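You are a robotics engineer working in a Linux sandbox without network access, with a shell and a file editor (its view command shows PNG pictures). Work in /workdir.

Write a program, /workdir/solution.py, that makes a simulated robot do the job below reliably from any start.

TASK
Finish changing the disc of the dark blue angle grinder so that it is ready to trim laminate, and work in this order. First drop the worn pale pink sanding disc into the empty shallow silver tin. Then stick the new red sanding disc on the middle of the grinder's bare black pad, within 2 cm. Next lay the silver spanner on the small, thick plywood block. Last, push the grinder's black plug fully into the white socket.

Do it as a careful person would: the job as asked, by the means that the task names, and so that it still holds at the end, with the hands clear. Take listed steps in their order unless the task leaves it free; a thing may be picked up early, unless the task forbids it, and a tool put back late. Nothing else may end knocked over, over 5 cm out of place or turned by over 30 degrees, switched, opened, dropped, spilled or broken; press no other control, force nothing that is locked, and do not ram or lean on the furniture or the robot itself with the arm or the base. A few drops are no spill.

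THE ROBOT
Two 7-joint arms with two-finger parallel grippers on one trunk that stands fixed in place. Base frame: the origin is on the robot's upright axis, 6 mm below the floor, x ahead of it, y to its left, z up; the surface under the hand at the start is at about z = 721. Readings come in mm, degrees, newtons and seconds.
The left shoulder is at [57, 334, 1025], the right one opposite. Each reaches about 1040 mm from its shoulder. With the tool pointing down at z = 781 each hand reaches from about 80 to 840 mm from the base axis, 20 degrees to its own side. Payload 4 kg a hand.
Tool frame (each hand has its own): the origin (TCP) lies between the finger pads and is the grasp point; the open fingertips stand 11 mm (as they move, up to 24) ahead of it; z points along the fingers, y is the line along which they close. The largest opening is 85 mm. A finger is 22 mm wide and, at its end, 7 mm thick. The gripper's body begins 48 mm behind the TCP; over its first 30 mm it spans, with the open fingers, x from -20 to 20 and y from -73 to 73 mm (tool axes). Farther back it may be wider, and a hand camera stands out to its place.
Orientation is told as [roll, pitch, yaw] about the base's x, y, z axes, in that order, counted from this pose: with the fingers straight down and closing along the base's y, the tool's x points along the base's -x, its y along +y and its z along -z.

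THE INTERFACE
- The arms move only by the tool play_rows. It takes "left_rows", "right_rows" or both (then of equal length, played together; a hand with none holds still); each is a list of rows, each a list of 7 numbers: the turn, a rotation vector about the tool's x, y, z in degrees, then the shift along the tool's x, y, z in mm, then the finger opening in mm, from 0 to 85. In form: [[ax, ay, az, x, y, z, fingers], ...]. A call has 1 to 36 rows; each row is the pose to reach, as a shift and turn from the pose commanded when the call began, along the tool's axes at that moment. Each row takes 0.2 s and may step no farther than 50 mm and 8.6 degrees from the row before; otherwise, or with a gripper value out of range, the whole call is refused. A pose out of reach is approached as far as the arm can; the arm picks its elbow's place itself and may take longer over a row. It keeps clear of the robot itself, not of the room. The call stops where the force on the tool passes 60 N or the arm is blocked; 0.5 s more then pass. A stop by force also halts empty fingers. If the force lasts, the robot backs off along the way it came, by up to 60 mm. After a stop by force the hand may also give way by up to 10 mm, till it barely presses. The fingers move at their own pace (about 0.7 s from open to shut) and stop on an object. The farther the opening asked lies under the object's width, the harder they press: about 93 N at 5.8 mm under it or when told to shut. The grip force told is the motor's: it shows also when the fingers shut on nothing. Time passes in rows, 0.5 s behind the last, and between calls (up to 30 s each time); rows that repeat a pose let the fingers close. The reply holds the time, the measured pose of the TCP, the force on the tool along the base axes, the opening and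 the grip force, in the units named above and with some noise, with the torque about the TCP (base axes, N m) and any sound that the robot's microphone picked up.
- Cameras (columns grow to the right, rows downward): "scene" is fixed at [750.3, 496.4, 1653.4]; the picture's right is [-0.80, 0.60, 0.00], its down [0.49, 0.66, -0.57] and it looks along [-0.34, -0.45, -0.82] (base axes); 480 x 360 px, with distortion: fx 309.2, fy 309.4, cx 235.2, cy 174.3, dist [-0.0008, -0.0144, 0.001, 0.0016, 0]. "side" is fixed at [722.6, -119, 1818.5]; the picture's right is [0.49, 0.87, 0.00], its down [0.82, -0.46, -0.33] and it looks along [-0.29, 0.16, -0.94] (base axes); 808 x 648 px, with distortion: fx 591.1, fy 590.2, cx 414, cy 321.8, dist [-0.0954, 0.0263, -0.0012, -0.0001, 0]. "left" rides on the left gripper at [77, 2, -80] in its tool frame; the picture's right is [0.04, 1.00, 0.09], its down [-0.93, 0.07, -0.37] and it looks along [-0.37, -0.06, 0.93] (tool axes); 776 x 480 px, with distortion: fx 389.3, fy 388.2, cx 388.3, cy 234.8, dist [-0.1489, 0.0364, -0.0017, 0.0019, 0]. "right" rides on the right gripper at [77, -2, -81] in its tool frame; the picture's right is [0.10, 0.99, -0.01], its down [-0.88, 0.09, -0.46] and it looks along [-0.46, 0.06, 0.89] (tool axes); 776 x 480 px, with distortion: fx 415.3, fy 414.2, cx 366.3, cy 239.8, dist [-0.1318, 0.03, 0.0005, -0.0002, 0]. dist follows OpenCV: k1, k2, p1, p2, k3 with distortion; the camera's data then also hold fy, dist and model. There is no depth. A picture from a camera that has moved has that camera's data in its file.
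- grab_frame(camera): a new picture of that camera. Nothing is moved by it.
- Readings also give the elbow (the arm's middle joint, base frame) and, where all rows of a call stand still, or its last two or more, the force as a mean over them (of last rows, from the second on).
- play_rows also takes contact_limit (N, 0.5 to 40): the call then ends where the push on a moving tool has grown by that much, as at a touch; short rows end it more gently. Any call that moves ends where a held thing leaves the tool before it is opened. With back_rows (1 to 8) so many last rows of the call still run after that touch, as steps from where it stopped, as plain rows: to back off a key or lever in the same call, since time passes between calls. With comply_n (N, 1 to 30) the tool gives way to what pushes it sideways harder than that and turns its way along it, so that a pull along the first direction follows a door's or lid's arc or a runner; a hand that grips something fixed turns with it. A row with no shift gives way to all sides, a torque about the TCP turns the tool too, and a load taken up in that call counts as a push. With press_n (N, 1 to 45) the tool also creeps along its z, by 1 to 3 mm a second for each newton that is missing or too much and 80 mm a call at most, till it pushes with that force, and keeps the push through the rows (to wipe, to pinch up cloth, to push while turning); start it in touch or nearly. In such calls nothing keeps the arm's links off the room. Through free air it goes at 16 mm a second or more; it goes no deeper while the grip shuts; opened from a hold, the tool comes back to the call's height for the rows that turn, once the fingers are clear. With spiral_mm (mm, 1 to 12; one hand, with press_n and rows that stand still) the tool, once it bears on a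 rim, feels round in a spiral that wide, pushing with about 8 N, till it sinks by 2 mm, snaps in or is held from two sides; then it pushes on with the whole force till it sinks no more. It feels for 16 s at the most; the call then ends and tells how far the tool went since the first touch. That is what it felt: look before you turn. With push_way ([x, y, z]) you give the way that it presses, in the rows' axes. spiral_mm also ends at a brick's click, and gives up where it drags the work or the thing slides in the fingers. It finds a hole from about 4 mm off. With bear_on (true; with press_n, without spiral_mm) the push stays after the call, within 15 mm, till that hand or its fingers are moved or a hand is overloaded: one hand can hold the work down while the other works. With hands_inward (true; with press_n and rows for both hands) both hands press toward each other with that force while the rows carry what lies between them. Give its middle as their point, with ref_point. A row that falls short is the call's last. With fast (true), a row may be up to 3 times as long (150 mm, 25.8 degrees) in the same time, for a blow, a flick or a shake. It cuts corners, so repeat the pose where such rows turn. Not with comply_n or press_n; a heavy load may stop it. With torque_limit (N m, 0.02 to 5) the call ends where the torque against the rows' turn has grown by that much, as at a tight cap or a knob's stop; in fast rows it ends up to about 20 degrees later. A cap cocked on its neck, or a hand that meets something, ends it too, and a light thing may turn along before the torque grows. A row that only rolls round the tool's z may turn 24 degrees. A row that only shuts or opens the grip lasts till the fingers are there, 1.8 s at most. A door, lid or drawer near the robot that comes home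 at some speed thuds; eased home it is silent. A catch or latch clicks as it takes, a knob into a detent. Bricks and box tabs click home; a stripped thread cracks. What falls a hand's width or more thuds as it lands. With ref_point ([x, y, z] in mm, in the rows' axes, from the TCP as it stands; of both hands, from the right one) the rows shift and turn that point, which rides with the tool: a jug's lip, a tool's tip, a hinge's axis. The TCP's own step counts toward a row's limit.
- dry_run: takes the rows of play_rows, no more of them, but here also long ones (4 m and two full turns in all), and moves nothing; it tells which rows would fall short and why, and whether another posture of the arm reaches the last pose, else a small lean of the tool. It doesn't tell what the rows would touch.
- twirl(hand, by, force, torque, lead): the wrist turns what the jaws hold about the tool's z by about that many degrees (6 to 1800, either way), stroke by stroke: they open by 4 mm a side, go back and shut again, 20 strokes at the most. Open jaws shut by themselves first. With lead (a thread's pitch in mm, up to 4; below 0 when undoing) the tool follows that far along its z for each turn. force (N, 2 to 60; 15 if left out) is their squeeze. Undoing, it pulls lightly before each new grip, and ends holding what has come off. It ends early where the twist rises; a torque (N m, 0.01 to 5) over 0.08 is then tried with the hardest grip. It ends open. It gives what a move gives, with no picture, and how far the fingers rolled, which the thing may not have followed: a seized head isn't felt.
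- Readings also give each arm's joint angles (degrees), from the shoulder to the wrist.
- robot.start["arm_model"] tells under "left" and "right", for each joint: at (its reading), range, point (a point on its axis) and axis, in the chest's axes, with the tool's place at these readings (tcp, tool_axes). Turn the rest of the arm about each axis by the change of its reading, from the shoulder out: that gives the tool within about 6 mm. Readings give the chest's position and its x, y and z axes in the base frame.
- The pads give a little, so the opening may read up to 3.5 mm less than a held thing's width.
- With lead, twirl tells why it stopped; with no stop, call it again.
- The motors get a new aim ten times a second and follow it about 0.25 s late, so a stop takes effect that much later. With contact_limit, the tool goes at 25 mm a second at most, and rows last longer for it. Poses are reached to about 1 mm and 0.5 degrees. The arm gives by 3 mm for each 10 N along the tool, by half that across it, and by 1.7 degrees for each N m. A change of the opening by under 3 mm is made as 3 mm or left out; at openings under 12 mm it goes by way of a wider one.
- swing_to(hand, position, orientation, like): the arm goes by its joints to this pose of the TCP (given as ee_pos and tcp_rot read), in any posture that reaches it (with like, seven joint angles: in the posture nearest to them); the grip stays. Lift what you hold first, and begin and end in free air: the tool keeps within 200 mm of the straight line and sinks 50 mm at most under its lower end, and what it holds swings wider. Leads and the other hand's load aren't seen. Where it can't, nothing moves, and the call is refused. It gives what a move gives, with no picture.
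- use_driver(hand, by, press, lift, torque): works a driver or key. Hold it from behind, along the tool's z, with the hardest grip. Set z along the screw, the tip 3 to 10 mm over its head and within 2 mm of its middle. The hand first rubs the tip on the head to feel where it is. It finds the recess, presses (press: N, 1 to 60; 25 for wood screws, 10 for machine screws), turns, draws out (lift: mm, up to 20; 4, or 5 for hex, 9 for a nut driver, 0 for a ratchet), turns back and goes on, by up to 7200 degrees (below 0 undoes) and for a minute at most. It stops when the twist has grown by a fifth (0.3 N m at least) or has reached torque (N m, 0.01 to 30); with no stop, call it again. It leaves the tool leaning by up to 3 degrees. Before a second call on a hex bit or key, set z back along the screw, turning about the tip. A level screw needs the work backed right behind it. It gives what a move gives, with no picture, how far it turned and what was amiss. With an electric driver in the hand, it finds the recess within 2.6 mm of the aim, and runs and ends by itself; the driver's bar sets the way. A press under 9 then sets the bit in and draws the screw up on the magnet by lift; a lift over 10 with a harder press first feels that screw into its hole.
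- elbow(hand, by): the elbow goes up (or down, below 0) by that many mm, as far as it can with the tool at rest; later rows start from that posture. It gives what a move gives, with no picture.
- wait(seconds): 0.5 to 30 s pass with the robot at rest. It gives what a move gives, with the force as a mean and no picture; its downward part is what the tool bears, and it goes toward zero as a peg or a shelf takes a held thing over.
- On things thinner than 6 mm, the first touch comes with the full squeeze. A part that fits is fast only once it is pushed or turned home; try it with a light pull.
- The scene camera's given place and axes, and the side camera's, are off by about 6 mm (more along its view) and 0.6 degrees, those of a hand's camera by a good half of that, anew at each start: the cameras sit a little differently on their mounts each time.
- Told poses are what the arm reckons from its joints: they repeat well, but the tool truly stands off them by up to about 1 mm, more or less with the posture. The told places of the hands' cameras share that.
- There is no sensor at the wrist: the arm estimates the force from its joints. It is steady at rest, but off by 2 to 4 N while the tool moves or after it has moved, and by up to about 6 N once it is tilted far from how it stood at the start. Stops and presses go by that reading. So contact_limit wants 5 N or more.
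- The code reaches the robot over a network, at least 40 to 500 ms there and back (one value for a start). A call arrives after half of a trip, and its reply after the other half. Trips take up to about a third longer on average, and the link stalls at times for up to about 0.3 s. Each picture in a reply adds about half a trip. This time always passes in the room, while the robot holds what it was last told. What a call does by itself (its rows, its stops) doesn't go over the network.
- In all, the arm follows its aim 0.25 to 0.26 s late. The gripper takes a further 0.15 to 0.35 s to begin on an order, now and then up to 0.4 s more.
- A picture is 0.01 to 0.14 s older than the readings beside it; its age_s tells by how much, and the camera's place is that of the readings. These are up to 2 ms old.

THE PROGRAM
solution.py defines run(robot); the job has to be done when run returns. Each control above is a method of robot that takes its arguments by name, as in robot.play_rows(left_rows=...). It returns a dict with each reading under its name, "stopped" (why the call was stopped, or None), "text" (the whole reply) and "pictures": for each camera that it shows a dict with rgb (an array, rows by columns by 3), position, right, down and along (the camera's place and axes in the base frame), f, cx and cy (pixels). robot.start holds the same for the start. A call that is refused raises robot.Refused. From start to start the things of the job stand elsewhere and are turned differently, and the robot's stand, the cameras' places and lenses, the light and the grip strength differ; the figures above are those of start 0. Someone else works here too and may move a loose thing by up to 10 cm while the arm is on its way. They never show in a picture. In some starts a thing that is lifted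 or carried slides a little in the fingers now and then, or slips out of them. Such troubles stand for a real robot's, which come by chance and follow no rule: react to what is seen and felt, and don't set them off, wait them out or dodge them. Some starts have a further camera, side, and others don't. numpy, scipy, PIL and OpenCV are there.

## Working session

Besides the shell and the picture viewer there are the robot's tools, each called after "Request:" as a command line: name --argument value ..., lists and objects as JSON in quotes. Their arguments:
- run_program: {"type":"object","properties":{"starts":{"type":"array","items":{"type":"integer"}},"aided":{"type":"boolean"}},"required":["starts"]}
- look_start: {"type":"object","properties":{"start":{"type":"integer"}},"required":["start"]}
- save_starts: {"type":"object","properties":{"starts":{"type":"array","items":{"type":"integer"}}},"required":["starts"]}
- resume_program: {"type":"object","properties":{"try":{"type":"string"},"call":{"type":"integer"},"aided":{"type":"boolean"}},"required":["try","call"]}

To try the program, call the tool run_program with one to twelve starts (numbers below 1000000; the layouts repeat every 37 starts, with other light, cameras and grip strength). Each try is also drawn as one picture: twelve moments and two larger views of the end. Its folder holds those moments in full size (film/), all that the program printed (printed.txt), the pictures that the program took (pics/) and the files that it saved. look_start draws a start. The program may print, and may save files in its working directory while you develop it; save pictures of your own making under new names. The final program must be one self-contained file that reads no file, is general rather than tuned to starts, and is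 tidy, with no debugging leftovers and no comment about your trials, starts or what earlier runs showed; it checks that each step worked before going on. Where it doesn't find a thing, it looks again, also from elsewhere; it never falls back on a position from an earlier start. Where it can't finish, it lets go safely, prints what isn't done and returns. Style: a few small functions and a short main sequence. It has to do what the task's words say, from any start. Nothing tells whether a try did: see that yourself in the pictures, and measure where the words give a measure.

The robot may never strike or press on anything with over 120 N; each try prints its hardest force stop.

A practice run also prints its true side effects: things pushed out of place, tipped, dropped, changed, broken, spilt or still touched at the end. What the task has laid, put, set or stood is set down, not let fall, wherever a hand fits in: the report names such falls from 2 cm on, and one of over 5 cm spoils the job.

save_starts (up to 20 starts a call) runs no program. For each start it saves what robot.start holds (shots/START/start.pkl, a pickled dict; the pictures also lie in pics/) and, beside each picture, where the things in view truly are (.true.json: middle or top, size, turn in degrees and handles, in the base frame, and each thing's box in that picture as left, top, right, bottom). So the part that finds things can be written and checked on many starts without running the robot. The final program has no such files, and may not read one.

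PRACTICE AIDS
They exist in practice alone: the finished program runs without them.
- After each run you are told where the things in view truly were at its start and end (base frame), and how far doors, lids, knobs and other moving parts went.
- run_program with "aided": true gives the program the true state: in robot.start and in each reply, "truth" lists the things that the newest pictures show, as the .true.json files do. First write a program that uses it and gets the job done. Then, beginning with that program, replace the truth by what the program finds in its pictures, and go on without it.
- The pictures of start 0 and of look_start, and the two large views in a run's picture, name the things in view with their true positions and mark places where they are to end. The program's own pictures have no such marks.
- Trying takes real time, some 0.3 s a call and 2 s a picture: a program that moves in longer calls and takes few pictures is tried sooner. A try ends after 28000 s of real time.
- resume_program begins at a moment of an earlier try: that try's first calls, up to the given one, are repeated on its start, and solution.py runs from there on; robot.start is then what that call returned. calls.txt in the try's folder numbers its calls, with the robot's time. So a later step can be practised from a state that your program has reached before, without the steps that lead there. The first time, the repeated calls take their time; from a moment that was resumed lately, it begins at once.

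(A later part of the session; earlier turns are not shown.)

```bash
cd /workdir && cat src/a_arm.py src/b_view.py
```

```text
"""Change the grinder's disc, lay the spanner on the block and plug the grinder in.

Things are found by their outlines and colours in the hand cameras' pictures, moves are
planned round what was found, and each step is checked by another look.
"""
import contextlib
import copy
import itertools
from collections import namedtuple
from dataclasses import dataclass

import cv2
import numpy as np
from scipy import ndimage, optimize
from scipy.spatial.transform import Rotation

UP = np.array([0.0, 0.0, 1.0])
FINGERS_DOWN = np.diag([-1.0, 1.0, -1.0])
WIDE = 85.0     # largest opening of the fingers, mm
TIP = 24.0      # nearly shut fingertips stand this far ahead of the TCP
ELBOW_OUT = [-30, 28, -75, 85, 28, 90, 135]
AMPLE = 1500    # a budget that allows for awkward routes
BLOCKED = 1e4   # the cost of a route that cannot be taken
TRANSIT = 4     # so many legs of a route lead to above its goal


class Trouble(Exception):
    """A step did not work."""


class NoWay(Trouble):
    """An arm cannot get where it should."""


class Unseen(Trouble):
    """The pictures do not show a thing."""


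# ---------------------------------------------------------------- geometry
# A pose is [x, y, z, lean_x, lean_y, yaw]: the tool points down, is turned by
# yaw about the vertical and then leaned by a level rotation vector (degrees).

def unit(v):
    return v / np.linalg.norm(v, axis=-1, keepdims=True)


def heading(angle):
    angle = np.radians(angle)
    return np.stack([np.cos(angle), np.sin(angle), 0 * angle], -1)


def bearing(v):
    return np.degrees(np.arctan2(v[1], v[0]))


def wrap(angle, period=360):
    return (angle + period / 2) % period - period / 2


def turn(vector):
    return Rotation.from_rotvec(vector, degrees=True).as_matrix()


def turn_of(matrix):
    return Rotation.from_matrix(matrix).as_rotvec(degrees=True)


def axes_of(pose):
    return turn(pose[..., 3:] * [1, 1, 0]) @ turn(pose[..., 3:] * UP) @ FINGERS_DOWN


def pose_at(place, yaw=0.0, lean=0.0, toward=0.0):
    """The pose whose fingers lean out of the vertical toward a bearing."""
    return np.r_[place, lean * heading(toward - 90)[:2], yaw]


def pose_from(place, axes, near_yaw):
    pose = pose_at(place, 0, np.degrees(np.arccos(np.clip(-axes[2, 2], -1, 1))), bearing(axes[:, 2]))
    yaw = bearing(turn(pose[3:]).T @ axes[:, 1]) - 90
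    return np.r_[pose[:5], near_yaw + wrap(yaw - near_yaw)]


def shifted(pose, by):
    return np.r_[pose[:3] + by, pose[3:]]


def at_height(pose, z):
    return np.r_[pose[:2], z, pose[3:]]


def by_point(pose, point=TIP * UP):
    """The pose that has a point of the tool, such as its fingertips, where this one has the TCP."""
    return shifted(pose, -axes_of(pose) @ point)


def gaps(points, posts):
    """Distances from points to posts, which are upright cylinders [x, y, foot, top, radius]."""
    points, (x, y, foot, top, radius) = np.float32(points), np.float32(posts).T
    aside = np.sqrt((points[..., :1] - x) ** 2 + (points[..., 1:2] - y) ** 2) - radius
    above = np.maximum(points[..., 2:] - top, foot - points[..., 2:])
    return np.sqrt(aside.clip(0) ** 2 + above.clip(0) ** 2) + np.maximum(aside, above).clip(None, 0)


# -------------------------------------------------------------------- arms

class Arm:
    """One arm: its readings, its moves and a model that foresees them."""

    def __init__(self, robot, hand):
        self.robot, self.hand = robot, hand
        self.side = 1 if hand == "left" else -1
        model = robot.start["arm_model"][hand]
        chest, origin = np.array(robot.start["chest axes"]), np.array(robot.start["chest position"])
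        self.zero, self.limits = np.array(model["at"]), np.array(model["range"]).T
        self.pivots, self.hinges = model["point"] @ chest + origin, unit(model["axis"] @ chest)
        self.zero_tcp, self.zero_axes = model["tcp"] @ chest + origin, turn(turn_of((model["tool_axes"] @ chest).T))
        self.pose, self.opening = np.zeros(6), WIDE
        self.haven = None       # the last pose in free air
        self.load = None        # the thing held, in the tool's frame
        self.taken_at = None    # the pose in which it was gripped
        self.taken_from = WIDE  # the opening from which the fingers shut on it
        self.camera_error = np.zeros(6)
        self.read(robot.start)

    def read(self, reply):
        axes = Rotation.from_euler("xyz", reply[self.hand + "_tcp_rot"], degrees=True).as_matrix() @ FINGERS_DOWN
        self.pose = pose_from(reply[self.hand + "_ee_pos"], axes, self.pose[5])
        self.joints = np.array(reply[self.hand + "_joint angles"])
        self.width = reply[self.hand + "_width"]
        return reply

    def play(self, poses, **options):
        poses, axes = np.array(poses), axes_of(self.pose)
        rows = np.c_[turn_of(axes.T @ axes_of(poses)), (poses[:, :3] - self.pose[:3]) @ axes,
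                     np.full(len(poses), self.opening)]
        reply = self.robot.play_rows(**{self.hand + "_rows": rows.tolist()}, **options)
        self.pose = (self.pose + poses[-1]) / 2
        return self.read(reply)

    def steps(self, poses, step):
        rows = [self.pose]
        for pose in poses:
            way = pose - rows[-1]
            count = max(np.linalg.norm(way[:3]) / step, (np.linalg.norm(way[3:5]) + abs(way[5])) / 8)
            rows += list(np.linspace(rows[-1], pose, int(count) + 2)[1:])
        return rows[1:]

    def go(self, *poses, step=35):
        """Move through the poses in free air."""
        rows = self.steps(poses, step)
        for first in range(0, len(rows), 36):
            stop = self.play(rows[first:first + 36])["stopped"]
            if stop:
                raise Trouble(stop)

    def grip(self, opening):
        self.opening = opening
        self.play([self.pose] * 3)

    def touch(self, pose, force=6):
        """Creep toward a pose till the tool meets something; tell whether it did."""
        step = max(2, np.linalg.norm((pose - self.pose)[:3]) / 35)
        return bool(self.play(self.steps([pose], step), contact_limit=force)["stopped"])

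    def press(self, force, poses, **options):
        """Go through the poses while pushing straight down."""
        return self.play(poses, press_n=force, push_way=(-UP @ axes_of(self.pose)).tolist(), **options)

    def forward(self, joints):
        """Tool places and axes, and the joints' points and axes, for rows of joint angles."""
        axes, shift, points, hinges = np.tile(np.eye(3), (len(joints), 1, 1)), 0, [], []
        for angle, pivot, hinge in zip((joints - self.zero).T, self.pivots, self.hinges):
            points.append(axes @ pivot + shift)
            hinges.append(axes @ hinge)
            axes = axes @ turn(angle[:, None] * hinge)
            shift = points[-1] - axes @ pivot
        return axes @ self.zero_tcp + shift, axes @ self.zero_axes, np.stack(points, 1), np.stack(hinges, 1)

    def follow(self, joints, poses):
        """The least change of the joints that reaches the nearby poses, and what is left over."""
        goal = axes_of(poses)
        for _ in range(3):
            place, axes, points, hinges = self.forward(joints)
            miss = np.c_[(poses[:, :3] - place) / 300, np.radians(turn_of(goal @ axes.mT))]
            rates = np.concatenate([np.cross(hinges, place[:, None] - points) / 300, hinges], 2)
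            change = rates @ np.linalg.solve(rates.mT @ rates + 1e-3 * np.eye(6), miss[..., None])
            joints = np.clip(joints + np.degrees(change[..., 0]).clip(-20, 20), *self.limits)
        return joints, points, 300 * np.linalg.norm(miss, axis=1)

    def balls(self, poses, points, loaded=False):
        """Hand, camera, forearm and load as balls: their centres at each pose, and their radii."""
        jaw = self.width / 2
        half = np.array([[6, jaw + 3, 18, 6], [-6, jaw + 3, 18, 6], [0, jaw + 6, -5, 12], [0, jaw + 16, -30, 16],
                         [0, 45 + jaw / 4, -62 - jaw / 4, 20], [0, 8, -95, 40], [-40, 8, -97, 22], [55, 25, -150, 30]])
        middle = [[0, 0, -145, 46], [0, 0, -200, 48], [0, 0, -255, 48], [77, 0, -90, 28]]
        balls = np.r_[half, half * [1, -1, 1, 1], middle]
        if loaded and self.load:
            balls = np.r_[balls, np.insert(self.load.outline()[0][::4], 3, 6, axis=1)]
        forearm = np.linspace(points[:, 5], points[:, 3], 4, axis=1)
        return (np.concatenate([poses[:, None, :3] + balls[:, :3] @ axes_of(poses).mT, forearm], 1),
                np.r_[balls[:, 3], [55] * 4])

    def posts(self):
        centres, radii = self.balls(self.pose[None], self.forward(self.joints[None])[2])
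        return np.c_[centres[0, :, :2], centres[0, :, 2] - radii, centres[0, :, 2] + radii, radii].tolist()

    def rate(self, routes, posts, skip=0):
        """What it costs to follow each route, but for its first legs: more near posts and the joints' limits,
        BLOCKED beyond them. An upper arm that comes upright costs too, since the shoulder may flip there."""
        joints, last = np.tile(self.joints, (len(routes), 1)), self.pose
        gap = play = slant = np.inf
        for leg, goal in enumerate(routes.swapaxes(0, 1)):
            count = int(np.abs((goal - last) / [35, 35, 35, 10, 10, 15]).max()) + 2
            for poses in np.linspace(last, goal, count):
                joints, points, miss = self.follow(joints, poses)
                if leg < skip:
                    continue
                centres, radii = self.balls(poses, points, leg <= TRANSIT)
                at_start = (20 - np.abs(poses - self.pose).max(1) / 3).clip(0) * (leg < TRANSIT)
                nearest = (gaps(centres, posts) - radii[:, None]).min(1)
                gap = np.minimum(gap, nearest + at_start[:, None] - 10 * (leg < TRANSIT))
                room = np.c_[joints - self.limits[0], self.limits[1] - joints, joints[:, 3] - 8]
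                play, slant = np.minimum(play, room.min(1) - miss + at_start), np.minimum(slant, np.abs(joints[:, 1]))
            last = goal
        cost = ((20 - gap).clip(0) ** 2).sum(1) / 6 + 3 * (12 - play).clip(0) + 5 * (10 - slant).clip(0)
        self.debug = gap, play  # log
        return cost + BLOCKED * ((gap.min(1) < -3) | (play < (-5 if skip else 0.5)))

    def transits(self, goal, heights, sidesteps=(0,), lanes=(580, 500, 440, 380), turns=([0, 0], [0, 1], [1, 1])):
        """Ways to get above a goal: straight, or along a lane across the bench, turning before, on or after it."""
        for z in heights:
            start, end = (at_height(pose, max(pose[2], z)) for pose in (self.pose, goal))
            yield [start, start, end, end]
            for x, aside, lean, yaws in itertools.product(lanes, sidesteps, (1, 0), turns):
                lane = np.array([start, end]) * [0, 1, 1, lean, lean, 1] + [x, aside, 0, 0, 0, 0]
                lane[:, 5] = lane[yaws, 5]
                yield [start, *lane, end]

    def best_route(self, poses, posts, heights):
        for sidesteps in ([0], [-100, 100]):
            routes = np.array([[*transit, *poses] for transit in self.transits(poses[0], heights, sidesteps)])
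            lengths = np.linalg.norm(np.diff(np.insert(routes, 0, self.pose, axis=1), axis=1), axis=2).sum(1)
            costs = self.rate(routes, posts) + (lengths - lengths.min()) / 40
            if costs.min() < BLOCKED:
                break
        self.note = "gap %.0f (%d) play %.0f" % (self.debug[0][costs.argmin()].min(), self.debug[0][costs.argmin()].argmin(), self.debug[1][costs.argmin()])  # log
        return routes[costs.argmin()], costs.min()

    def choose(self, options, posts, bench, budget):
        """Of options (cost, poses) the cheapest that can be done within the budget: the way to it, and its poses."""
        options = list(options)
        if not options:
            raise NoWay("there is no hold for the fingers")
        costs, goals = map(np.array, zip(*options))
        drafts = np.array([[*transit, *poses] for poses in goals
                           for transit in self.transits(poses[0], [0], lanes=[540], turns=[[0, 1]])])
        hopes = costs + self.rate(drafts, posts, TRANSIT).reshape(len(goals), -1).min(1)
        best, least = None, budget
        while hopes.min() < least:
            index = hopes.argmin()
            route, cost = self.best_route(goals[index], posts, (bench + 100, bench + 180, bench + 270, 1130))
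            if costs[index] + cost < least:
                best, least = route, costs[index] + cost
                note = self.note  # log
            hopes += 20 + 40 * (np.abs(goals[:, 0, 5] - goals[index, 0, 5]) < 15)
            hopes[index] = BLOCKED
        if best is None:
            raise NoWay(f"the {self.hand} arm has no free way there")
        log("choose", self.hand, best[TRANSIT].round(), "cost %.0f" % least, note)
        return np.split(best, [TRANSIT])

    def unwind(self, *poses):
        """Swing into the posture with the elbow up and out, at the first of the poses that allows it."""
        for pose in poses:
            angles = Rotation.from_matrix(axes_of(pose) @ FINGERS_DOWN).as_euler("xyz", degrees=True)
            with contextlib.suppress(self.robot.Refused):
                reply = self.robot.swing_to(hand=self.hand, position=pose[:3].tolist(), orientation=angles.tolist(),
                                            like=ELBOW_OUT)
                self.pose = pose
                return self.read(reply)


# ---------------------------------------------------------------- pictures

class View:
    """A picture from a hand's camera. Its colours are kept as logarithms
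    against the white of the bench: lightness, redness and yellowness."""

    def __init__(self, arm, picture):
        self.arm = arm
        self.lens = np.array([[picture["f"], 0, picture["cx"]], [0, picture.get("fy", picture["f"]), picture["cy"]], UP])
        self.distortion = np.array(picture.get("dist", np.zeros(5)), float)
        self.told = np.array(picture["position"]), np.c_[picture["right"], picture["down"], picture["along"]]
        self.correct(arm.camera_error)
        self.grey = cv2.cvtColor(picture["rgb"], cv2.COLOR_RGB2GRAY)
        self.free = np.pad(np.ones_like(self.grey, np.float32)[3:-3, 3:-3], 3)
        self.hide_gripper(arm)
        logs = np.log(cv2.GaussianBlur(picture["rgb"].astype(np.float32), (0, 0), 0.7) + 15)
        unclipped = (self.free > 0) & (picture["rgb"].max(2) < 250)
        white = np.median(logs[unclipped & (self.grey >= np.percentile(self.grey[unclipped], 75))], 0)
        logs = np.minimum(logs - white, np.log(np.float32(270)) - white.max())
        self.colour = logs @ np.float32([[1 / 3, 1, 0], [1 / 3, -1, 1], [1 / 3, 0, -1]])

    def correct(self, error):
        place, axes = self.told
        self.place, self.axes = place + axes @ error[:3], axes @ turn(error[3:])

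    def hide_gripper(self, arm):
        jaw = arm.width / 2
        tip = np.interp(arm.width, [40, 65, WIDE], [TIP, 20, 11]) + 5
        for side in (1, -1):
            outline = [(jaw - 4, tip), (jaw + 14, tip), (78, -45), (78, -62), (0, -62), (jaw - 4, -30)]
            corners = np.array([[x, side * y, z] for y, z in outline for x in (-17, 17)])
            self.hide(arm.pose[:3] + corners @ axes_of(arm.pose).T)

    def hide(self, corners):
        cv2.fillConvexPoly(self.free, cv2.convexHull(self.project(corners).astype(np.int32)), 0)

    def without(self, posts):
        """The view with what lies behind these upright cylinders left out."""
        view = copy.copy(self)
        view.free = self.free.copy()
        for x, y, foot, top, radius in posts:
            rim = radius * heading(np.arange(0, 360, 20)) + [x, y, 0]
            view.hide(np.r_[rim + foot * UP, rim + top * UP])
        return view

    def project(self, points):
        seen = (points - self.place) @ self.axes
        x, y = np.moveaxis(seen[..., :2] / seen[..., 2:].clip(1), -1, 0).clip(-3, 3)
        k1, k2, p1, p2, k3 = self.distortion
        r = x * x + y * y
        gain = 1 + r * (k1 + r * (k2 + r * k3)) + 2 * p1 * y + 2 * p2 * x
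        return np.stack([x * gain + p2 * r, y * gain + p1 * r], -1) * self.lens.diagonal()[:2] + self.lens[:2, 2]

    def rays(self, pixels):
        flat = cv2.undistortPointsIter(np.reshape(pixels, (-1, 1, 2)).astype(float), self.lens, self.distortion,
                                       None, None, (cv2.TERM_CRITERIA_COUNT, 20, 0))[:, 0]
        return unit(np.c_[flat, np.ones(len(flat))] @ self.axes.T)

    def sample(self, points):
        """Colours at a grid of points in the room, and whether the picture shows them."""
        pixels = self.project(points).astype(np.float32)
        return (cv2.remap(self.colour, pixels, None, cv2.INTER_LINEAR, borderMode=cv2.BORDER_REPLICATE),
                cv2.remap(self.free, pixels, None, cv2.INTER_NEAREST))


def crossing(view_a, pixels_a, view_b, pixels_b):
    """Where pairs of sight lines come nearest, and by how much they miss each other."""
    a, b, base = view_a.rays(pixels_a), view_b.rays(pixels_b), view_b.place - view_a.place
    normal = np.cross(a, b)
    depth = (np.cross(base, b) * normal).sum(1) / (normal * normal).sum(1)
    return view_a.place + a * depth[:, None], unit(normal) @ base


def calibrate(views, arms):
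    """Correct the cameras' mounts by the marks that the views share; give the height of the bench."""
    sift, pairs = cv2.SIFT_create(1500, contrastThreshold=0.008), []
    marks = [(view, *sift.detectAndCompute(view.grey, view.free.astype(np.uint8))) for view in views]
    for (a, keys_a, looks_a), (b, keys_b, looks_b) in itertools.combinations(marks, 2):
        pixels = np.array([(keys_a[m.queryIdx].pt, keys_b[m.trainIdx].pt)
                           for m, rival in cv2.BFMatcher().knnMatch(looks_a, looks_b, k=2)
                           if m.distance < 0.75 * rival.distance])
        if len(pixels):
            points, miss = crossing(a, pixels[:, 0], b, pixels[:, 1])
            sound = (np.abs(miss) < 15) & (np.abs(points - [600, 0, 800]) < [350, 700, 250]).all(1)
            if sound.sum() >= 10:
                pairs.append((a, pixels[sound, 0], b, pixels[sound, 1]))

    def misses(errors):
        for arm, error in zip(arms, errors.reshape(-1, 6)):
            arm.camera_error = error * [3, 3, 6, 0.3, 0.3, 0.3]
        for view in views:
            view.correct(view.arm.camera_error)
        return np.concatenate([crossing(*pair)[1] for pair in pairs] + [np.repeat(errors / 10, 100)])

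    misses(optimize.least_squares(misses, np.zeros(6 * len(arms)), loss="cauchy", f_scale=0.7, max_nfev=25).x)
    points = np.concatenate([crossing(*pair)[0] for pair in pairs])
    _, cell, crowd = np.unique(points[:, :2] // 50, axis=0, return_inverse=True, return_counts=True)
    area, levels = np.histogram(points[:, 2], np.arange(550, 1050, 0.5), weights=1 / (crowd[cell] + 3))
    return levels[ndimage.gaussian_filter1d(area, 3).argmax()]
```

```bash
cd /workdir && cat src/e_shop.py
```

```text
# ----------------------------------------------------------- the workplace

class Shop:
    """The robot at its bench, and what it knows of the things there."""

    # x, y, yaw and forward lean of the left hand; the leaning views tell how deep the camera sits on its mount
    OVERVIEW = [(440, 380, 10, 0), (440, 200, 0, 0), (370, 60, 0, 0), (470, 60, 80, 0), (560, 120, 110, 22),
                (670, 230, 180, 35), (620, 350, 250, 25), (480, 440, 275, 0), (400, 500, 30, 0)]
    AREA = (570, -30), (310, 620)

    def __init__(self, robot):
        self.robot, self.things, self.stands = robot, {}, {}
        self.left, self.right = self.arms = Arm(robot, "left"), Arm(robot, "right")
        self.bench = self.scale = self.views = None
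        self.spanner_budget = 90    # small at first: a push is better than an awkward hold

    def other(self, arm):
        return self.right if arm is self.left else self.left

    def look(self, arm):
        return View(arm, self.robot.grab_frame(camera=arm.hand)["pictures"][arm.hand])

    def overview(self, z=1140):
        """Views from high above each free arm's half of the bench; the arms begin and end parked."""
        views = []
        for arm, (x, y, yaw, lean) in itertools.product(self.arms, self.OVERVIEW):
            if not arm.load:
                arm.go(pose_at([x, arm.side * y, z + lean], arm.side * yaw, lean))
                views.append(self.look(arm))
        return views

    def survey(self):
        """Find the bench and all on it; for what is not seen at first, look again from higher up."""
        for arm in self.arms:
            arm.go(at_height(arm.pose, max(arm.pose[2], 1100)))
            arm.unwind(pose_at([430, arm.side * 280, 1120]))
            arm.go(pose_at([450, arm.side * 450, 1140], arm.side * 30))
        views = self.overview()
        try:
            self.take_stock(views)
        except Unseen:
            self.take_stock(views + self.overview(1200))

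    def take_stock(self, views):
        self.bench = calibrate(views, self.arms)
        for kind in (PAD, GRINDER, WORN, NEW, TIN, TUB, BOTTLE, BLOCK, SOCKET, SPANNER, PLUG):
            area = (self.things[PAD].place, (220, 220)) if kind is GRINDER else self.AREA
            heights = self.bench + kind.height + 7.0 * np.arange(-(kind.height // 60), kind.height // 60 + 1)
            self.locate(kind, views, *area, heights, self.scale if kind in (PLUG, SPANNER, GRINDER) else None)
            self.scale = self.things[PAD].scale

    def unhidden(self, kind, views):
        """The views without the parts where tall things would hide this kind."""
        tall = [self.posts_of(other)[0] for other in self.things
                if other is not kind and (other.height > 50 or other is BOTTLE)]
        tall += [stand.post(self.bench) for stand in self.stands.values()]
        return [view.without(tall) for view in views] if kind.height < 30 else views

    def locate(self, kind, views, centre, reach, heights, scale):
        thing = self.things[kind] = find(kind, self.unhidden(kind, views), centre, reach, heights, scale)
        if kind in (WORN, NEW) and abs(thing.place[2] - self.bench - kind.height) < 15:
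            if not any(gaps(thing.place, [under.post()]) < 8 for under in (self.things[PAD], *self.stands.values())):
                self.stands[kind] = find_stand(thing, views)
                log("stand", self.stands[kind].place.round())
        return thing

    def posts_of(self, kind):
        """The room that a thing takes up."""
        thing, pad, foot, size = self.things[kind], self.things[PAD], self.bench, self.scale
        if kind is BOTTLE:
            return [[*thing.place[:2], foot, foot + 280 * size, 46 * size],
                    [*thing.place[:2], foot + 240 * size, foot + 285 * size, 72 * size]]
        if kind is GRINDER:
            way = size * unit((thing.place - pad.place)[:2])
            return [[*pad.place[:2] + way * along, foot, foot + 70 * size, 36 * size] for along in (70, 125, 180, 235)]
        if kind is PAD:
            carcass = [*pad.place[:2] + np.multiply(size, [-10, 290]), foot, foot + 160 * size, 195 * size]
            return [pad.post(foot), carcass]
        if kind in (BLOCK, SOCKET):
            length, width, _ = thing.scale * kind.outline[:, :3].max(0) - 20
            spots = [thing.place + thing.axes @ [x * length, y * width, 0] for x in (-1, 0, 1) for y in (-1, 1)]
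            return [[x, y, foot, top, 23] for x, y, top in spots]
        if kind in (SPANNER, PLUG):
            return []
        return [thing.post(thing.place[2] if kind in (WORN, NEW) else foot)]

    def obstacles(self, arm, *but):
        """Posts for the bench, the robot's beam, trunk and shoulders, the other arm and the things."""
        posts = [[0, 0, 0, self.bench, 2000], [-1870, 0, 0, 741, 2000], [0, 0, 0, 2000, 50],
                 [57, 334, 0, 1090, 55], [57, -334, 0, 1090, 55]]
        posts += [stand.post(self.bench) for stand in self.stands.values()]
        for kind in self.things:
            if kind not in (*but, arm.load and arm.load.kind):
                posts += self.posts_of(kind)
        return posts + self.other(arm).posts()

    def travel(self, arm, options, but=(), budget=AMPLE):
        """Go to the first pose of the best option; give its poses."""
        transit, poses = arm.choose(options, self.obstacles(arm, *but), self.bench, budget)
        arm.haven = None
        arm.go(*transit, poses[0])
        arm.haven = poses[0]
        return poses

    def park(self, arm):
        """Take an arm out of the way, and back to its usual posture."""
        poses = [pose_at([420, arm.side * 480, 1140], arm.side * yaw) for yaw in (70, 130, 190, 10, 250, -50, 310)]
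        if np.abs(arm.pose - poses[0]).max() > 50:
            self.travel(arm, [(abs(pose[5] - poses[0][5]), [pose]) for pose in poses])
            if not arm.load and (np.abs(arm.joints - ELBOW_OUT)[1:] > [40, 40, 90, 90, 90, 180]).any():
                arm.unwind(*poses[:4])

    def look_at(self, arm, target, way, earlier):
        """A view of the target along about this bearing, unlike the earlier views and with nothing in between."""
        def options():
            for yaw, slant, (far, swing) in itertools.product(arm.side * np.arange(-60, 301, 20), (32, 17, 47),
                                                              [(290, 0), (370, 0), (490, 0), (290, -45), (290, 45)]):
                sight = axes_of(pose_at(target, 0, slant, yaw + swing))[:, 2]
                hidden = (gaps(target - np.linspace(70, far, 12)[:, None] * sight, posts).min(1) < 20).sum()
                alike = sum(max(0, 0.5 - np.linalg.norm(sight - unit(target - view.place))) for view in earlier)
                cost = abs(wrap(yaw + swing - way)) / 2 + abs(yaw - arm.pose[5]) / 40 + abs(slant - 32) + abs(swing) / 2
                pose = pose_at(target - far * sight, yaw, slant - 27 - abs(swing) / 5 + 12 * bool(arm.load), yaw)
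                yield cost + (far - 290) / 5 + 25 * hidden + 250 * alike, [by_point(pose, [77, 0, -80])]

        if not arm.load and arm.opening < WIDE:
            arm.grip(WIDE)
        posts = self.obstacles(arm)
        self.travel(arm, options())
        return self.look(arm)

    def look_round(self, arm, target, turns):
        self.views, ways = [], bearing(target - arm.pivots[1]) + arm.side * np.array(turns)
        for way in sorted(ways, reverse=bool(arm.pose[5] > ways.mean())):
            self.views.append(self.look_at(arm, target, way, self.views))

    def whereabouts(self, arm, kind, heights, scale):
        """Where a thing may be: in its last place, else at the best matches around that in views from high above."""
        last = self.things[kind].place
        yield last
        self.park(arm)
        matches = search(kind, self.unhidden(kind, self.overview()), last, (200, 200), heights, scale)
        yield from (match.place for match in matches if match.support > 0.05)

    def inspect(self, arm, kind):
        """Find a thing anew, in close views from several sides."""
        levels = {WORN: range(2, 140, 9), NEW: range(2, 140, 9), SPANNER: (4, 21), PLUG: (18, 30, 42, 58)}
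        heights = self.bench + self.scale * np.array(levels.get(kind, [kind.height]))
        scale = self.scale if kind is SPANNER else self.things[kind].scale
        for place in self.whereabouts(arm, kind, heights, scale):
            with contextlib.suppress(Unseen):
                for _ in range(3):
                    self.look_round(arm, place, (0, 90, 180, 270) if kind is PLUG else (0, 70, 140))
                    thing = self.locate(kind, self.views, place, (130, 130), heights, scale)
                    if np.linalg.norm((thing.place - place)[:2]) < 50:
                        return thing
                    place = thing.place
        raise Unseen(f"the {kind.name} is not to be found")

    def recheck(self, arm, kind):
        """A thing as it is now, if the latest close views show that it has been moved."""
        return self.things[kind] if has_stayed(self.things[kind], self.views) else self.inspect(arm, kind)

    def approach(self, arm, kind, plan, opening=0, budget=AMPLE):
        """Go to where plan(thing) begins, till a look from there shows that the thing has stayed in its place."""
        moved = np.inf
        for _ in range(4):
            thing = self.things[kind]
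            if not arm.load:
                arm.grip(opening)
            poses = self.travel(arm, plan(thing), [] if arm.load else [kind], budget)
            if has_stayed(thing, [self.look(arm)]) or moved < 5:
                return poses
            moved = apart(self.inspect(arm, kind), thing)
        raise Trouble(f"the {kind.name} does not stay in its place")
```

```bash
cd /workdir && cat src/f_steps.py
```

```text
# ---------------------------------------------------------------- handling

HOVER = 18.0    # from this height the fingertips feel their way down, mm
DRAW = 14.0     # how much deeper the second hold on a disc is, mm


def edge_on(arm, place, way, pitch):
    """The pose with the fingers one above the other, pointing along a bearing and down by pitch."""
    return pose_at(place, way + 90 * arm.side, 90 - pitch, way)


def downward(arm, place, *yaws, rolls=(0, -10, 10, -20, 20)):
    """Poses that stand the fingertips on a place, either way round, upright or leaning, each with its cost."""
    for yaw, half_turn, pitch, roll in itertools.product(yaws, (0, 180), range(-48, 49, 12), rolls):
        axes = turn(UP * (yaw + half_turn)) @ turn([roll, 0, 0]) @ turn([0, pitch, 0]) @ FINGERS_DOWN
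        tips = place + np.abs(axes[2]) @ [11, arm.width / 2 + 6, 0] * UP
        pose = by_point(pose_from(tips, axes, arm.side * 130))
        yield 1.5 * abs(pitch) + 2.5 * abs(roll) + abs(pose[5] - arm.pose[5]) / 40, pose


def hovering(choices, extra=0):
    return [(cost + extra, [shifted(pose, 90 * UP), shifted(pose, HOVER * UP)]) for cost, pose in choices]


def land(arm, low):
    """Feel for the surface under a hovering pose."""
    touched = arm.touch(low) or arm.touch(shifted(low, -(HOVER + 12) * UP))
    log("land", touched, round(low[2] - HOVER - arm.pose[2], 1))
    if not touched or abs(low[2] - HOVER - arm.pose[2]) > 10:
        raise Trouble("the fingers did not land where they should")


def reach_over(shop, arm, place, shift, *yaws, **limits):
    """Bring the shut fingertips above a place from which they are to move on by shift; give the three poses."""
    arm.grip(0)
    return shop.travel(arm, [(cost, [shifted(pose, 60 * UP), pose, shifted(pose, shift)])
                             for cost, pose in downward(arm, place, *yaws)], **limits)


def centred(thing, arm):
    """A thing in the tool's frame, once the fingers have shut on it."""
    load = thing.into_tool(arm.pose)
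    return load._replace(place=load.place * [1, 0, 1])


def grasp(arm, load, least, most):
    arm.taken_from = arm.opening
    arm.grip(0)
    if not least < arm.width < most:
        raise Trouble(f"the fingers missed the {load.kind.name}")
    arm.load, arm.taken_at = load, arm.pose


def release(shop, arm, opening):
    shop.things[arm.load.kind] = arm.load.from_tool(arm.pose)
    arm.load = None
    arm.grip(opening)


# ------------------------------------------------------------------- discs

def take_disc(shop, arm, kind):
    """Pinch the disc where it overhangs, tipping it up about its far edge; draw it out and take a deeper hold."""
    def plan(disc):
        under = [post for post in shop.obstacles(arm, kind) if abs(post[3] - disc.place[2]) < 10]
        for way, pitch in itertools.product(range(-80, 91, 10), (5, 10, 14)):
            edge = disc.place - disc.radius * heading(way)
            depth = min(14, gaps(edge + np.outer([-11, 0, 11], heading(way + 90)), under).min() - 1.5)
            if depth > 5:
                rise = (2 * disc.radius - depth) * np.sin(np.radians(pitch)) + 2
                pinch = by_point(edge_on(arm, edge + depth * heading(way), way, pitch), [0, arm.side * rise, TIP])
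                before = shifted(pinch, -45 * heading(way))
                yield 12 * (14 - depth) + 3 * pitch, [shifted(before, 110 * UP), before, pinch, shifted(pinch, 60 * UP)]

    _, before, pinch, lifted = shop.approach(arm, kind, plan, 45)
    disc, way = shop.things[kind], unit((pinch - before)[:3])
    arm.opening = opening = 2 * (by_point(pinch, -TIP * UP)[2] - disc.place[2]) + 20
    arm.go(before)
    arm.go(pinch, step=8)
    far_edge = (disc.place + disc.radius * way - pinch[:3]) @ axes_of(pinch)[:, 2]
    load = disc._replace(place=(far_edge - disc.radius) * UP, axes=turn([90, 0, 0]))
    grasp(arm, load, 0.4, 5)
    arm.go(shifted(pinch, -DRAW * way), step=5)
    release(shop, arm, opening - 8)
    arm.go(pinch, step=5)
    grasp(arm, load._replace(place=load.place - DRAW * UP), 0.4, 5)
    arm.go(lifted, step=12)


def drop_disc(shop, arm):
    """Stand the disc steeply in the tin, near its far wall, and let it fall flat."""
    def plan(tin):
        for way, pitch in itertools.product(range(-75, 76, 15), (60, 50)):
            edge = np.r_[tin.place[:2], shop.bench + 17] + (tin.radius - 20) * heading(way)
            pose = by_point(edge_on(arm, edge, way, pitch), arm.load.place + arm.load.radius * UP)
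            yield abs(way) / 10 + 2 * (60 - pitch), [shifted(pose, 65 * UP), pose]

    above, low = shop.approach(arm, TIN, plan)
    if arm.touch(low) or not has_stayed(shop.things[TIN], [shop.look(arm)]):
        arm.go(above)
        if apart(shop.things[TIN], shop.inspect(arm, TIN)) > 5:
            raise Trouble("the tin has been moved")
        above, low = shop.travel(arm, plan(shop.things[TIN]))
        arm.touch(low)
    release(shop, arm, 40)
    arm.go(above)


def in_tin(shop, arm, disc):
    if apart(disc, shop.things[TIN]) > 130 or disc.place[2] > shop.bench + 35:
        return False
    return apart(disc, shop.recheck(arm, TIN)) < 35


def lay_disc(shop, arm):
    """Come down straight or aslant, set the disc's far edge on the pad, lower its near edge and draw the fingers out."""
    radius = arm.load.radius

    def plan(pad):
        for way, pitch, aside in itertools.product(range(-70, 51, 10), (25, 32, 40, 50), (0, 60)):
            far = pad.place + (radius - 2) * heading(way)
            landed = by_point(edge_on(arm, far + 6 * UP, way, pitch), arm.load.place + radius * UP)
            near = far - 2 * radius * heading(way)
            lowered = by_point(edge_on(arm, near + 12 * UP, way, pitch), [0, arm.side * 7, 13])
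            out, rise = shifted(lowered, -30 * heading(way)), 70 * UP + aside * heading(way + 90 * arm.side)
            yield (abs(way + 10) / 4 + pitch - 25 + aside / 6,
                   [shifted(landed, rise), landed, lowered, out, shifted(out, rise + 30 * UP)])

    above, landed, lowered, out, away = shop.approach(arm, PAD, plan)
    arm.go(landed + (above - landed) / 6, step=20)
    arm.go(landed, step=4)
    release(shop, arm, 14)
    arm.touch(lowered)
    arm.go(at_height(out, arm.pose[2] + 1), away)


def on_pad(shop, arm, disc):
    pad = shop.things[PAD]
    log("on pad", (disc.place - pad.place).round(1))
    return apart(disc, pad) < pad.radius and abs(disc.place[2] - pad.place[2]) < 12


def nudge_disc(shop, arm):
    """Push the disc's overhanging edge in with the shut fingertips, stopping just short of the pad."""
    disc, pad = shop.things[NEW], shop.things[PAD]
    way = bearing(pad.place - disc.place)
    above, start, end = reach_over(shop, arm, disc.place - (disc.radius + 26) * heading(way) - 9 * UP,
                                   (apart(disc, pad) + 13) * heading(way), way, but=(NEW, PAD))
    arm.go(start, step=12)
    arm.touch(end, 8)
    arm.go(start, above, step=12)


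def centre_disc(shop, arm):
    """Nudge the disc to the middle. Where the pad's rim still shows as before, the grinder has slid along."""
    pad = shop.things[PAD]
    disc = laid = shop.things[NEW]
    with contextlib.suppress(NoWay):
        for _ in range(3):
            if apart(disc, pad) > 12:
                nudge_disc(shop, arm)
                disc = shop.inspect(arm, NEW)
    dragged = rim_under(disc, [pad._replace(place=pad.place + disc.place - laid.place)], shop.views)
    log("centred", round(apart(disc, pad)), round(apart(disc, dragged)), round(dragged.support, 2))
    if apart(disc, dragged if dragged.support > 0.28 else pad) > 19.5:
        raise Trouble("the disc is not in the middle of the pad")


def press_disc(shop, arm):
    """Press the disc's middle firmly onto the pad with the shut fingertips."""
    arm.grip(0)
    above, low = shop.travel(arm, hovering(downward(arm, shop.things[NEW].place, 0, 60, 120)))
    land(arm, low)
    arm.go(shifted(arm.pose, 1.5 * UP))
    arm.press(35, [arm.pose] * 10)
    log("pressed", arm.pose - low)
    arm.go(above)


# ----------------------------------------------------------------- spanner

def room(shop, arm, points):
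    """How far points beside the spanner are from all that stands higher than it."""
    return gaps(points, [post for post in shop.obstacles(arm) if post[3] > shop.things[SPANNER].place[2] + 3]).min(-1)


def spanner_pushes(shop, arm, least_gain):
    """Pushes at the spanner's middle, near an end or endways: how much nearer and more in the open
    each would leave it, its bearing, its length and where it starts."""
    def merit(middle):
        up_the_arm = UP + 0.5 * unit(arm.pivots[1] - middle)
        beside, *overhead = room(shop, arm, middle + np.outer([0, 120, 200, 280], up_the_arm))
        return 3 * min(beside, 50) + 1.5 * min(*overhead, 90) - np.linalg.norm(middle[:2])

    spanner, spots = shop.things[SPANNER], np.linspace(-75, 75, 7)
    line = spanner.place + np.outer(spots, spanner.axes[:, 0])
    pushes = [(0, 0), (0, 180), *itertools.product((0, -55, 55), (90, -90))]
    for (lever, aslant), far in itertools.product(pushes, (45, 80)):
        way, run_up = bearing(spanner.axes[:, 0]) + aslant, 30 if aslant % 180 else 106
        start = spanner.place + spanner.scale * (lever * spanner.axes[:, 0] - run_up * heading(way))
        moved = line + np.outer((3000 + lever * spots) / (3000 + lever ** 2), far * heading(way))
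        before, after = room(shop, arm, [line, moved])
        gain = merit(moved[3]) - merit(line[3])
        free = room(shop, arm, start) > 16 and (after > np.minimum(before - 5, 15)).all()
        if free and gain > least_gain and spanner.place[2] < shop.bench + 12:
            yield gain, way, far + 10, start


def push_spanner(shop, arm):
    """Push the spanner to a better place with the shut fingertips, less choosy each time; tell whether it could."""
    shop.spanner_budget += 50
    pushes = spanner_pushes(shop, arm, max(90 - shop.spanner_budget / 2.5, -20))
    for gain, way, far, start in sorted(pushes, key=lambda push: -push[0]):
        with contextlib.suppress(NoWay):
            above, low, _ = reach_over(shop, arm, start + (HOVER - SPANNER.height) * UP, far * heading(way),
                                       way, way + 90, budget=shop.spanner_budget + gain - 30)
            log("push", np.round(start), (far * heading(way)).round(), "gain", round(gain))
            land(arm, low)
            arm.go(shifted(arm.pose, 1.5 * UP))
            arm.touch(shifted(arm.pose, far * heading(way)), 8)
            arm.go(above)
            return True
    return False


def take_spanner(shop, arm, kind):
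    """Feel for the bench with the fingers astride the shank, then shut them."""
    def plan(spanner):
        for along in (0, -25, 25, -45, 45):
            spot = spanner.place + along * spanner.axes[:, 0] - SPANNER.height * UP
            if room(shop, arm, spot) > 28:
                yield from hovering(downward(arm, spot, bearing(spanner.axes[:, 0]), rolls=(0, -3, 3)), abs(along))

    above, low = shop.approach(arm, kind, plan, 32, shop.spanner_budget)
    land(arm, low)
    grasp(arm, centred(shop.things[kind], arm), 2, 24)
    arm.go(above, step=15)


def lay_spanner(shop, arm):
    """Set the spanner down on the middle of the block, if possible level and along it."""
    def holds(block):
        for aslant, roll, pitch in itertools.product(range(0, 360, 15), (0, -12, 12, -24, 24), (0, -7, 7)):
            axes = block.axes @ turn([0, 0, aslant]) @ turn([roll, pitch, 0]) @ arm.load.axes.T
            pose = pose_from(block.place + (SPANNER.height + abs(pitch) / 2) * UP, axes, arm.side * 130)
            cost = abs(wrap(aslant, 180)) / 3 + 2 * abs(roll) + 4 * abs(pitch) + abs(pose[5] - arm.pose[5]) / 15
            yield cost, by_point(pose, arm.load.place)

    above, low = shop.approach(arm, BLOCK, lambda block: hovering(holds(block)))
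    land(arm, low)
    arm.go(shifted(arm.pose, 1.5 * UP))
    release(shop, arm, 35)
    arm.go(above)


def on_block(shop, arm, spanner):
    if apart(spanner, shop.things[BLOCK]) > 130 or spanner.place[2] < shop.bench + 12:
        return False
    block = shop.recheck(arm, BLOCK)
    log("on block", ((spanner.place - block.place) @ block.axes).round(1))
    return (np.abs((spanner.place - block.place) @ block.axes[:, :2]) < np.multiply([40, 25], block.scale)).all()


# -------------------------------------------------------------------- plug

def over_socket(socket, load, pose):
    """Tool poses that hold the plug's pins just above the holes, each with how far it twists the cord."""
    for flip in (1, -1):
        axes = socket.axes * [flip, flip, 1] @ load.axes.T
        over = by_point(pose_from(socket.place + (30 * load.scale + 7) * UP, axes, pose[5]), load.place)
        yield abs(over[5] - pose[5]), over


def take_plug(shop, arm, kind):
    """Grip the plug across its width, in such a way that the arm can also bring it upright over the socket."""
    def plan(plug):
        for half_turn, pitch, roll in itertools.product((0, 180), (0, -15, 15, -30, 30, -45, 45), (0, -12, 12, -24, 24)):
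            axes = plug.axes @ turn([0, roll, 0]) @ turn([pitch, 0, 0]) @ turn([0, 0, 90 + half_turn]) @ FINGERS_DOWN
            tips = plug.place + (11 * abs(heading(pitch)[1]) - 7 * plug.scale) / heading(pitch)[0] * -axes[:, 2]
            pose = by_point(pose_from(tips, axes, arm.side * 130))
            back, lifted = shifted(pose, -45 * axes[:, 2]), at_height(pose, shop.bench + 170)
            for twist, over in over_socket(shop.things[SOCKET], plug.into_tool(pose), pose):
                cost = abs(pitch) + 2 * abs(roll) + twist / 4 + np.linalg.norm(pose[3:5]) / 2
                yield cost, [shifted(back, 70 * UP), back, pose, lifted, shifted(over, 60 * UP), over]

    if apart(shop.things[kind], shop.things[SOCKET]) > 60:
        shop.inspect(arm, SOCKET)
    _, back, pose, lifted, _, _ = shop.approach(arm, kind, plan, 50 * shop.scale)
    arm.go(back, step=20)
    arm.touch(pose)
    plug = shop.things[kind]
    grasp(arm, centred(plug, arm), 29 * plug.scale, 43 * plug.scale)
    arm.go(lifted, step=15)


def as_held(arm):
    """The plug in the tool's frame. The grip turns a skewed one flat, and the opening tells how far."""
    plug = arm.load
    skew = np.degrees(np.cross(plug.axes[:, 0], [0, np.sign(plug.axes[1, 0]), 0]))
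    left_over = 3.2 * max(arm.width / plug.scale - 35, 0) / (np.linalg.norm(skew) + 0.1)
    log("as held", skew.round(1), arm.width, round(plug.scale, 3), round(left_over, 2))
    return plug._replace(axes=turn(skew * max(1 - left_over, 0)) @ plug.axes)


def rocking(arm, over):
    """Poses that straighten the plug about its pins and then rock it round a little."""
    pins = arm.load.place - 20 * arm.load.axes[:, 2]
    leans = 4 * np.sin(np.linspace(-1, np.pi, 36)).clip(0)[:, None] * heading(30 * np.arange(36))
    return [by_point(np.r_[by_point(arm.pose, -pins)[:3], over[3:] + lean], pins) for lean in leans]


def insert(arm, over):
    """Feel the pins into the holes and push till the plug snaps home; tell whether they went in."""
    arm.go(over, step=10)
    arm.go(over)
    reply = arm.press(15, [arm.pose] * 5, spiral_mm=7)
    snap = reply.get("heard")
    log("spiral", (arm.pose - over).round(1))
    if reply["stopped"] or over[2] - arm.pose[2] > 11:
        snap = arm.press(45, [arm.pose] * 12).get("heard") or snap
        log("press", (arm.pose - over).round(1))
    if not snap and over[2] - arm.pose[2] > 13:
        snap = arm.press(45, rocking(arm, over)).get("heard")
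        log("rock", (arm.pose - over).round(1))
        snap = snap or arm.press(45, [arm.pose] * 14, comply_n=3).get("heard")
        log("comply", (arm.pose - over).round(1))
    if not snap:
        if over[2] - arm.pose[2] < 17:
            arm.go(at_height(arm.pose, over[2]), step=10)
            return False
        arm.play([shifted(arm.pose, -4 * UP)] * 4)
        log("TROUBLE", "no snap")
    arm.press(2, [arm.pose] * 4)
    return True


def push_plug(shop, arm):
    """Insert the plug as it is held, or else tipped either way, since it may have turned between the fingers."""
    for tilt in (0, -9, 9):
        plug = as_held(arm)
        overs = over_socket(shop.things[SOCKET], plug._replace(axes=turn([0, tilt, 0]) @ plug.axes), arm.pose)
        above, over = shop.travel(arm, [(twist, [shifted(over, 40 * UP), over]) for twist, over in overs])
        log("in hand", shop.look(arm) and 0, arm.load.from_tool(arm.pose).place.round(1))
        if insert(arm, over):
            release(shop, arm, 60)
            return arm.go(shifted(above, 40 * UP))
        arm.go(above)
    put_back(shop, arm)
    raise Trouble("the pins did not find the holes")


def in_socket(shop, arm, plug):
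    off = plug.place - shop.things[SOCKET].place
    log("in socket", off.round(1), plug.axes[:, 2].round(2))
    return np.linalg.norm(off[:2]) < 5 and off[2] < 15.3 * plug.scale


# ----------------------------------------------------------------- the job

def put_back(shop, arm):
    """Set the load down where it was taken."""
    pose = arm.taken_at
    if np.abs(at_height(arm.pose - pose, 0)).max() > 5:
        shop.travel(arm, [(0, [shifted(pose, 70 * UP)])])
    arm.touch(pose)
    release(shop, arm, arm.taken_from)
    away = by_point(pose, 45 * UP)
    arm.haven = shifted(away, 70 * UP)
    arm.go(away, arm.haven, step=15)


def back_off(shop, arm):
    """After trouble: note a lost load, free the fingers and return to free air."""
    if arm.load:
        arm.grip(0)
        if arm.width < 0.4:
            release(shop, arm, 45)
    else:
        arm.grip(np.clip(arm.width + 5, 45, WIDE))
    if arm.haven is not None:
        arm.go(arm.haven, step=15)


def recover(shop, arm, kind, trouble):
    """Get ready for another try; give the arm that is to make it."""
    back_off(shop, arm)
    if not isinstance(trouble, NoWay):
        return arm
    if arm.load:
        put_back(shop, arm)
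    return arm if kind is SPANNER and push_spanner(shop, arm) else shop.other(arm)


def bring(shop, arm, kind, take, put, arrived):
    """Take a thing and put it in its place, till it is seen there; give the arm that saw it."""
    why = None
    for tries_left in range(8, -1, -1):
        try:
            if why:
                arm, why = recover(shop, arm, kind, why), None
            if not arm.load:
                shop.park(shop.other(arm))
                if arrived(shop, arm, shop.inspect(arm, kind)):
                    return arm
                if not tries_left:
                    break
                take(shop, arm, kind)
            put(shop, arm)
        except (Trouble, shop.robot.Refused) as trouble:
            why = trouble
            log("TROUBLE", kind.name, why)
    back_off(shop, arm)
    raise Trouble(why or f"the {kind.name} did not get there")


def bin_worn_disc(shop):
    far = np.linalg.norm((shop.things[TIN].place - shop.left.pivots[1])[:2]) > 820
    bring(shop, shop.right if far else shop.left, WORN, take_disc, drop_disc, in_tin)


def fit_new_disc(shop):
    arm = bring(shop, shop.left, NEW, take_disc, lay_disc, on_pad)
    centre_disc(shop, arm)
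    press_disc(shop, arm)


def put_spanner_away(shop):
    shop.park(shop.left)
    bring(shop, shop.left, SPANNER, take_spanner, lay_spanner, on_block)


def plug_in(shop):
    bring(shop, shop.right, PLUG, take_plug, push_plug, in_socket)


def stand_clear(shop):
    for arm in shop.arms:
        with contextlib.suppress(Trouble, shop.robot.Refused):
            if arm.load:
                put_back(shop, arm)
            if shop.things:
                shop.park(arm)


STEPS = [("finding the things", Shop.survey), ("worn disc into the tin", bin_worn_disc),
         ("new disc onto the pad", fit_new_disc), ("spanner onto the block", put_spanner_away),
         ("plug into the socket", plug_in)]


def run(robot):
    shop = Shop(robot)
    for index, (_, step) in enumerate(STEPS):
        try:
            step(shop)
        except Exception as trouble:
            print(f"Not done: {', '.join(name for name, _ in STEPS[index:])} ({trouble}).")
            break
    stand_clear(shop)
```

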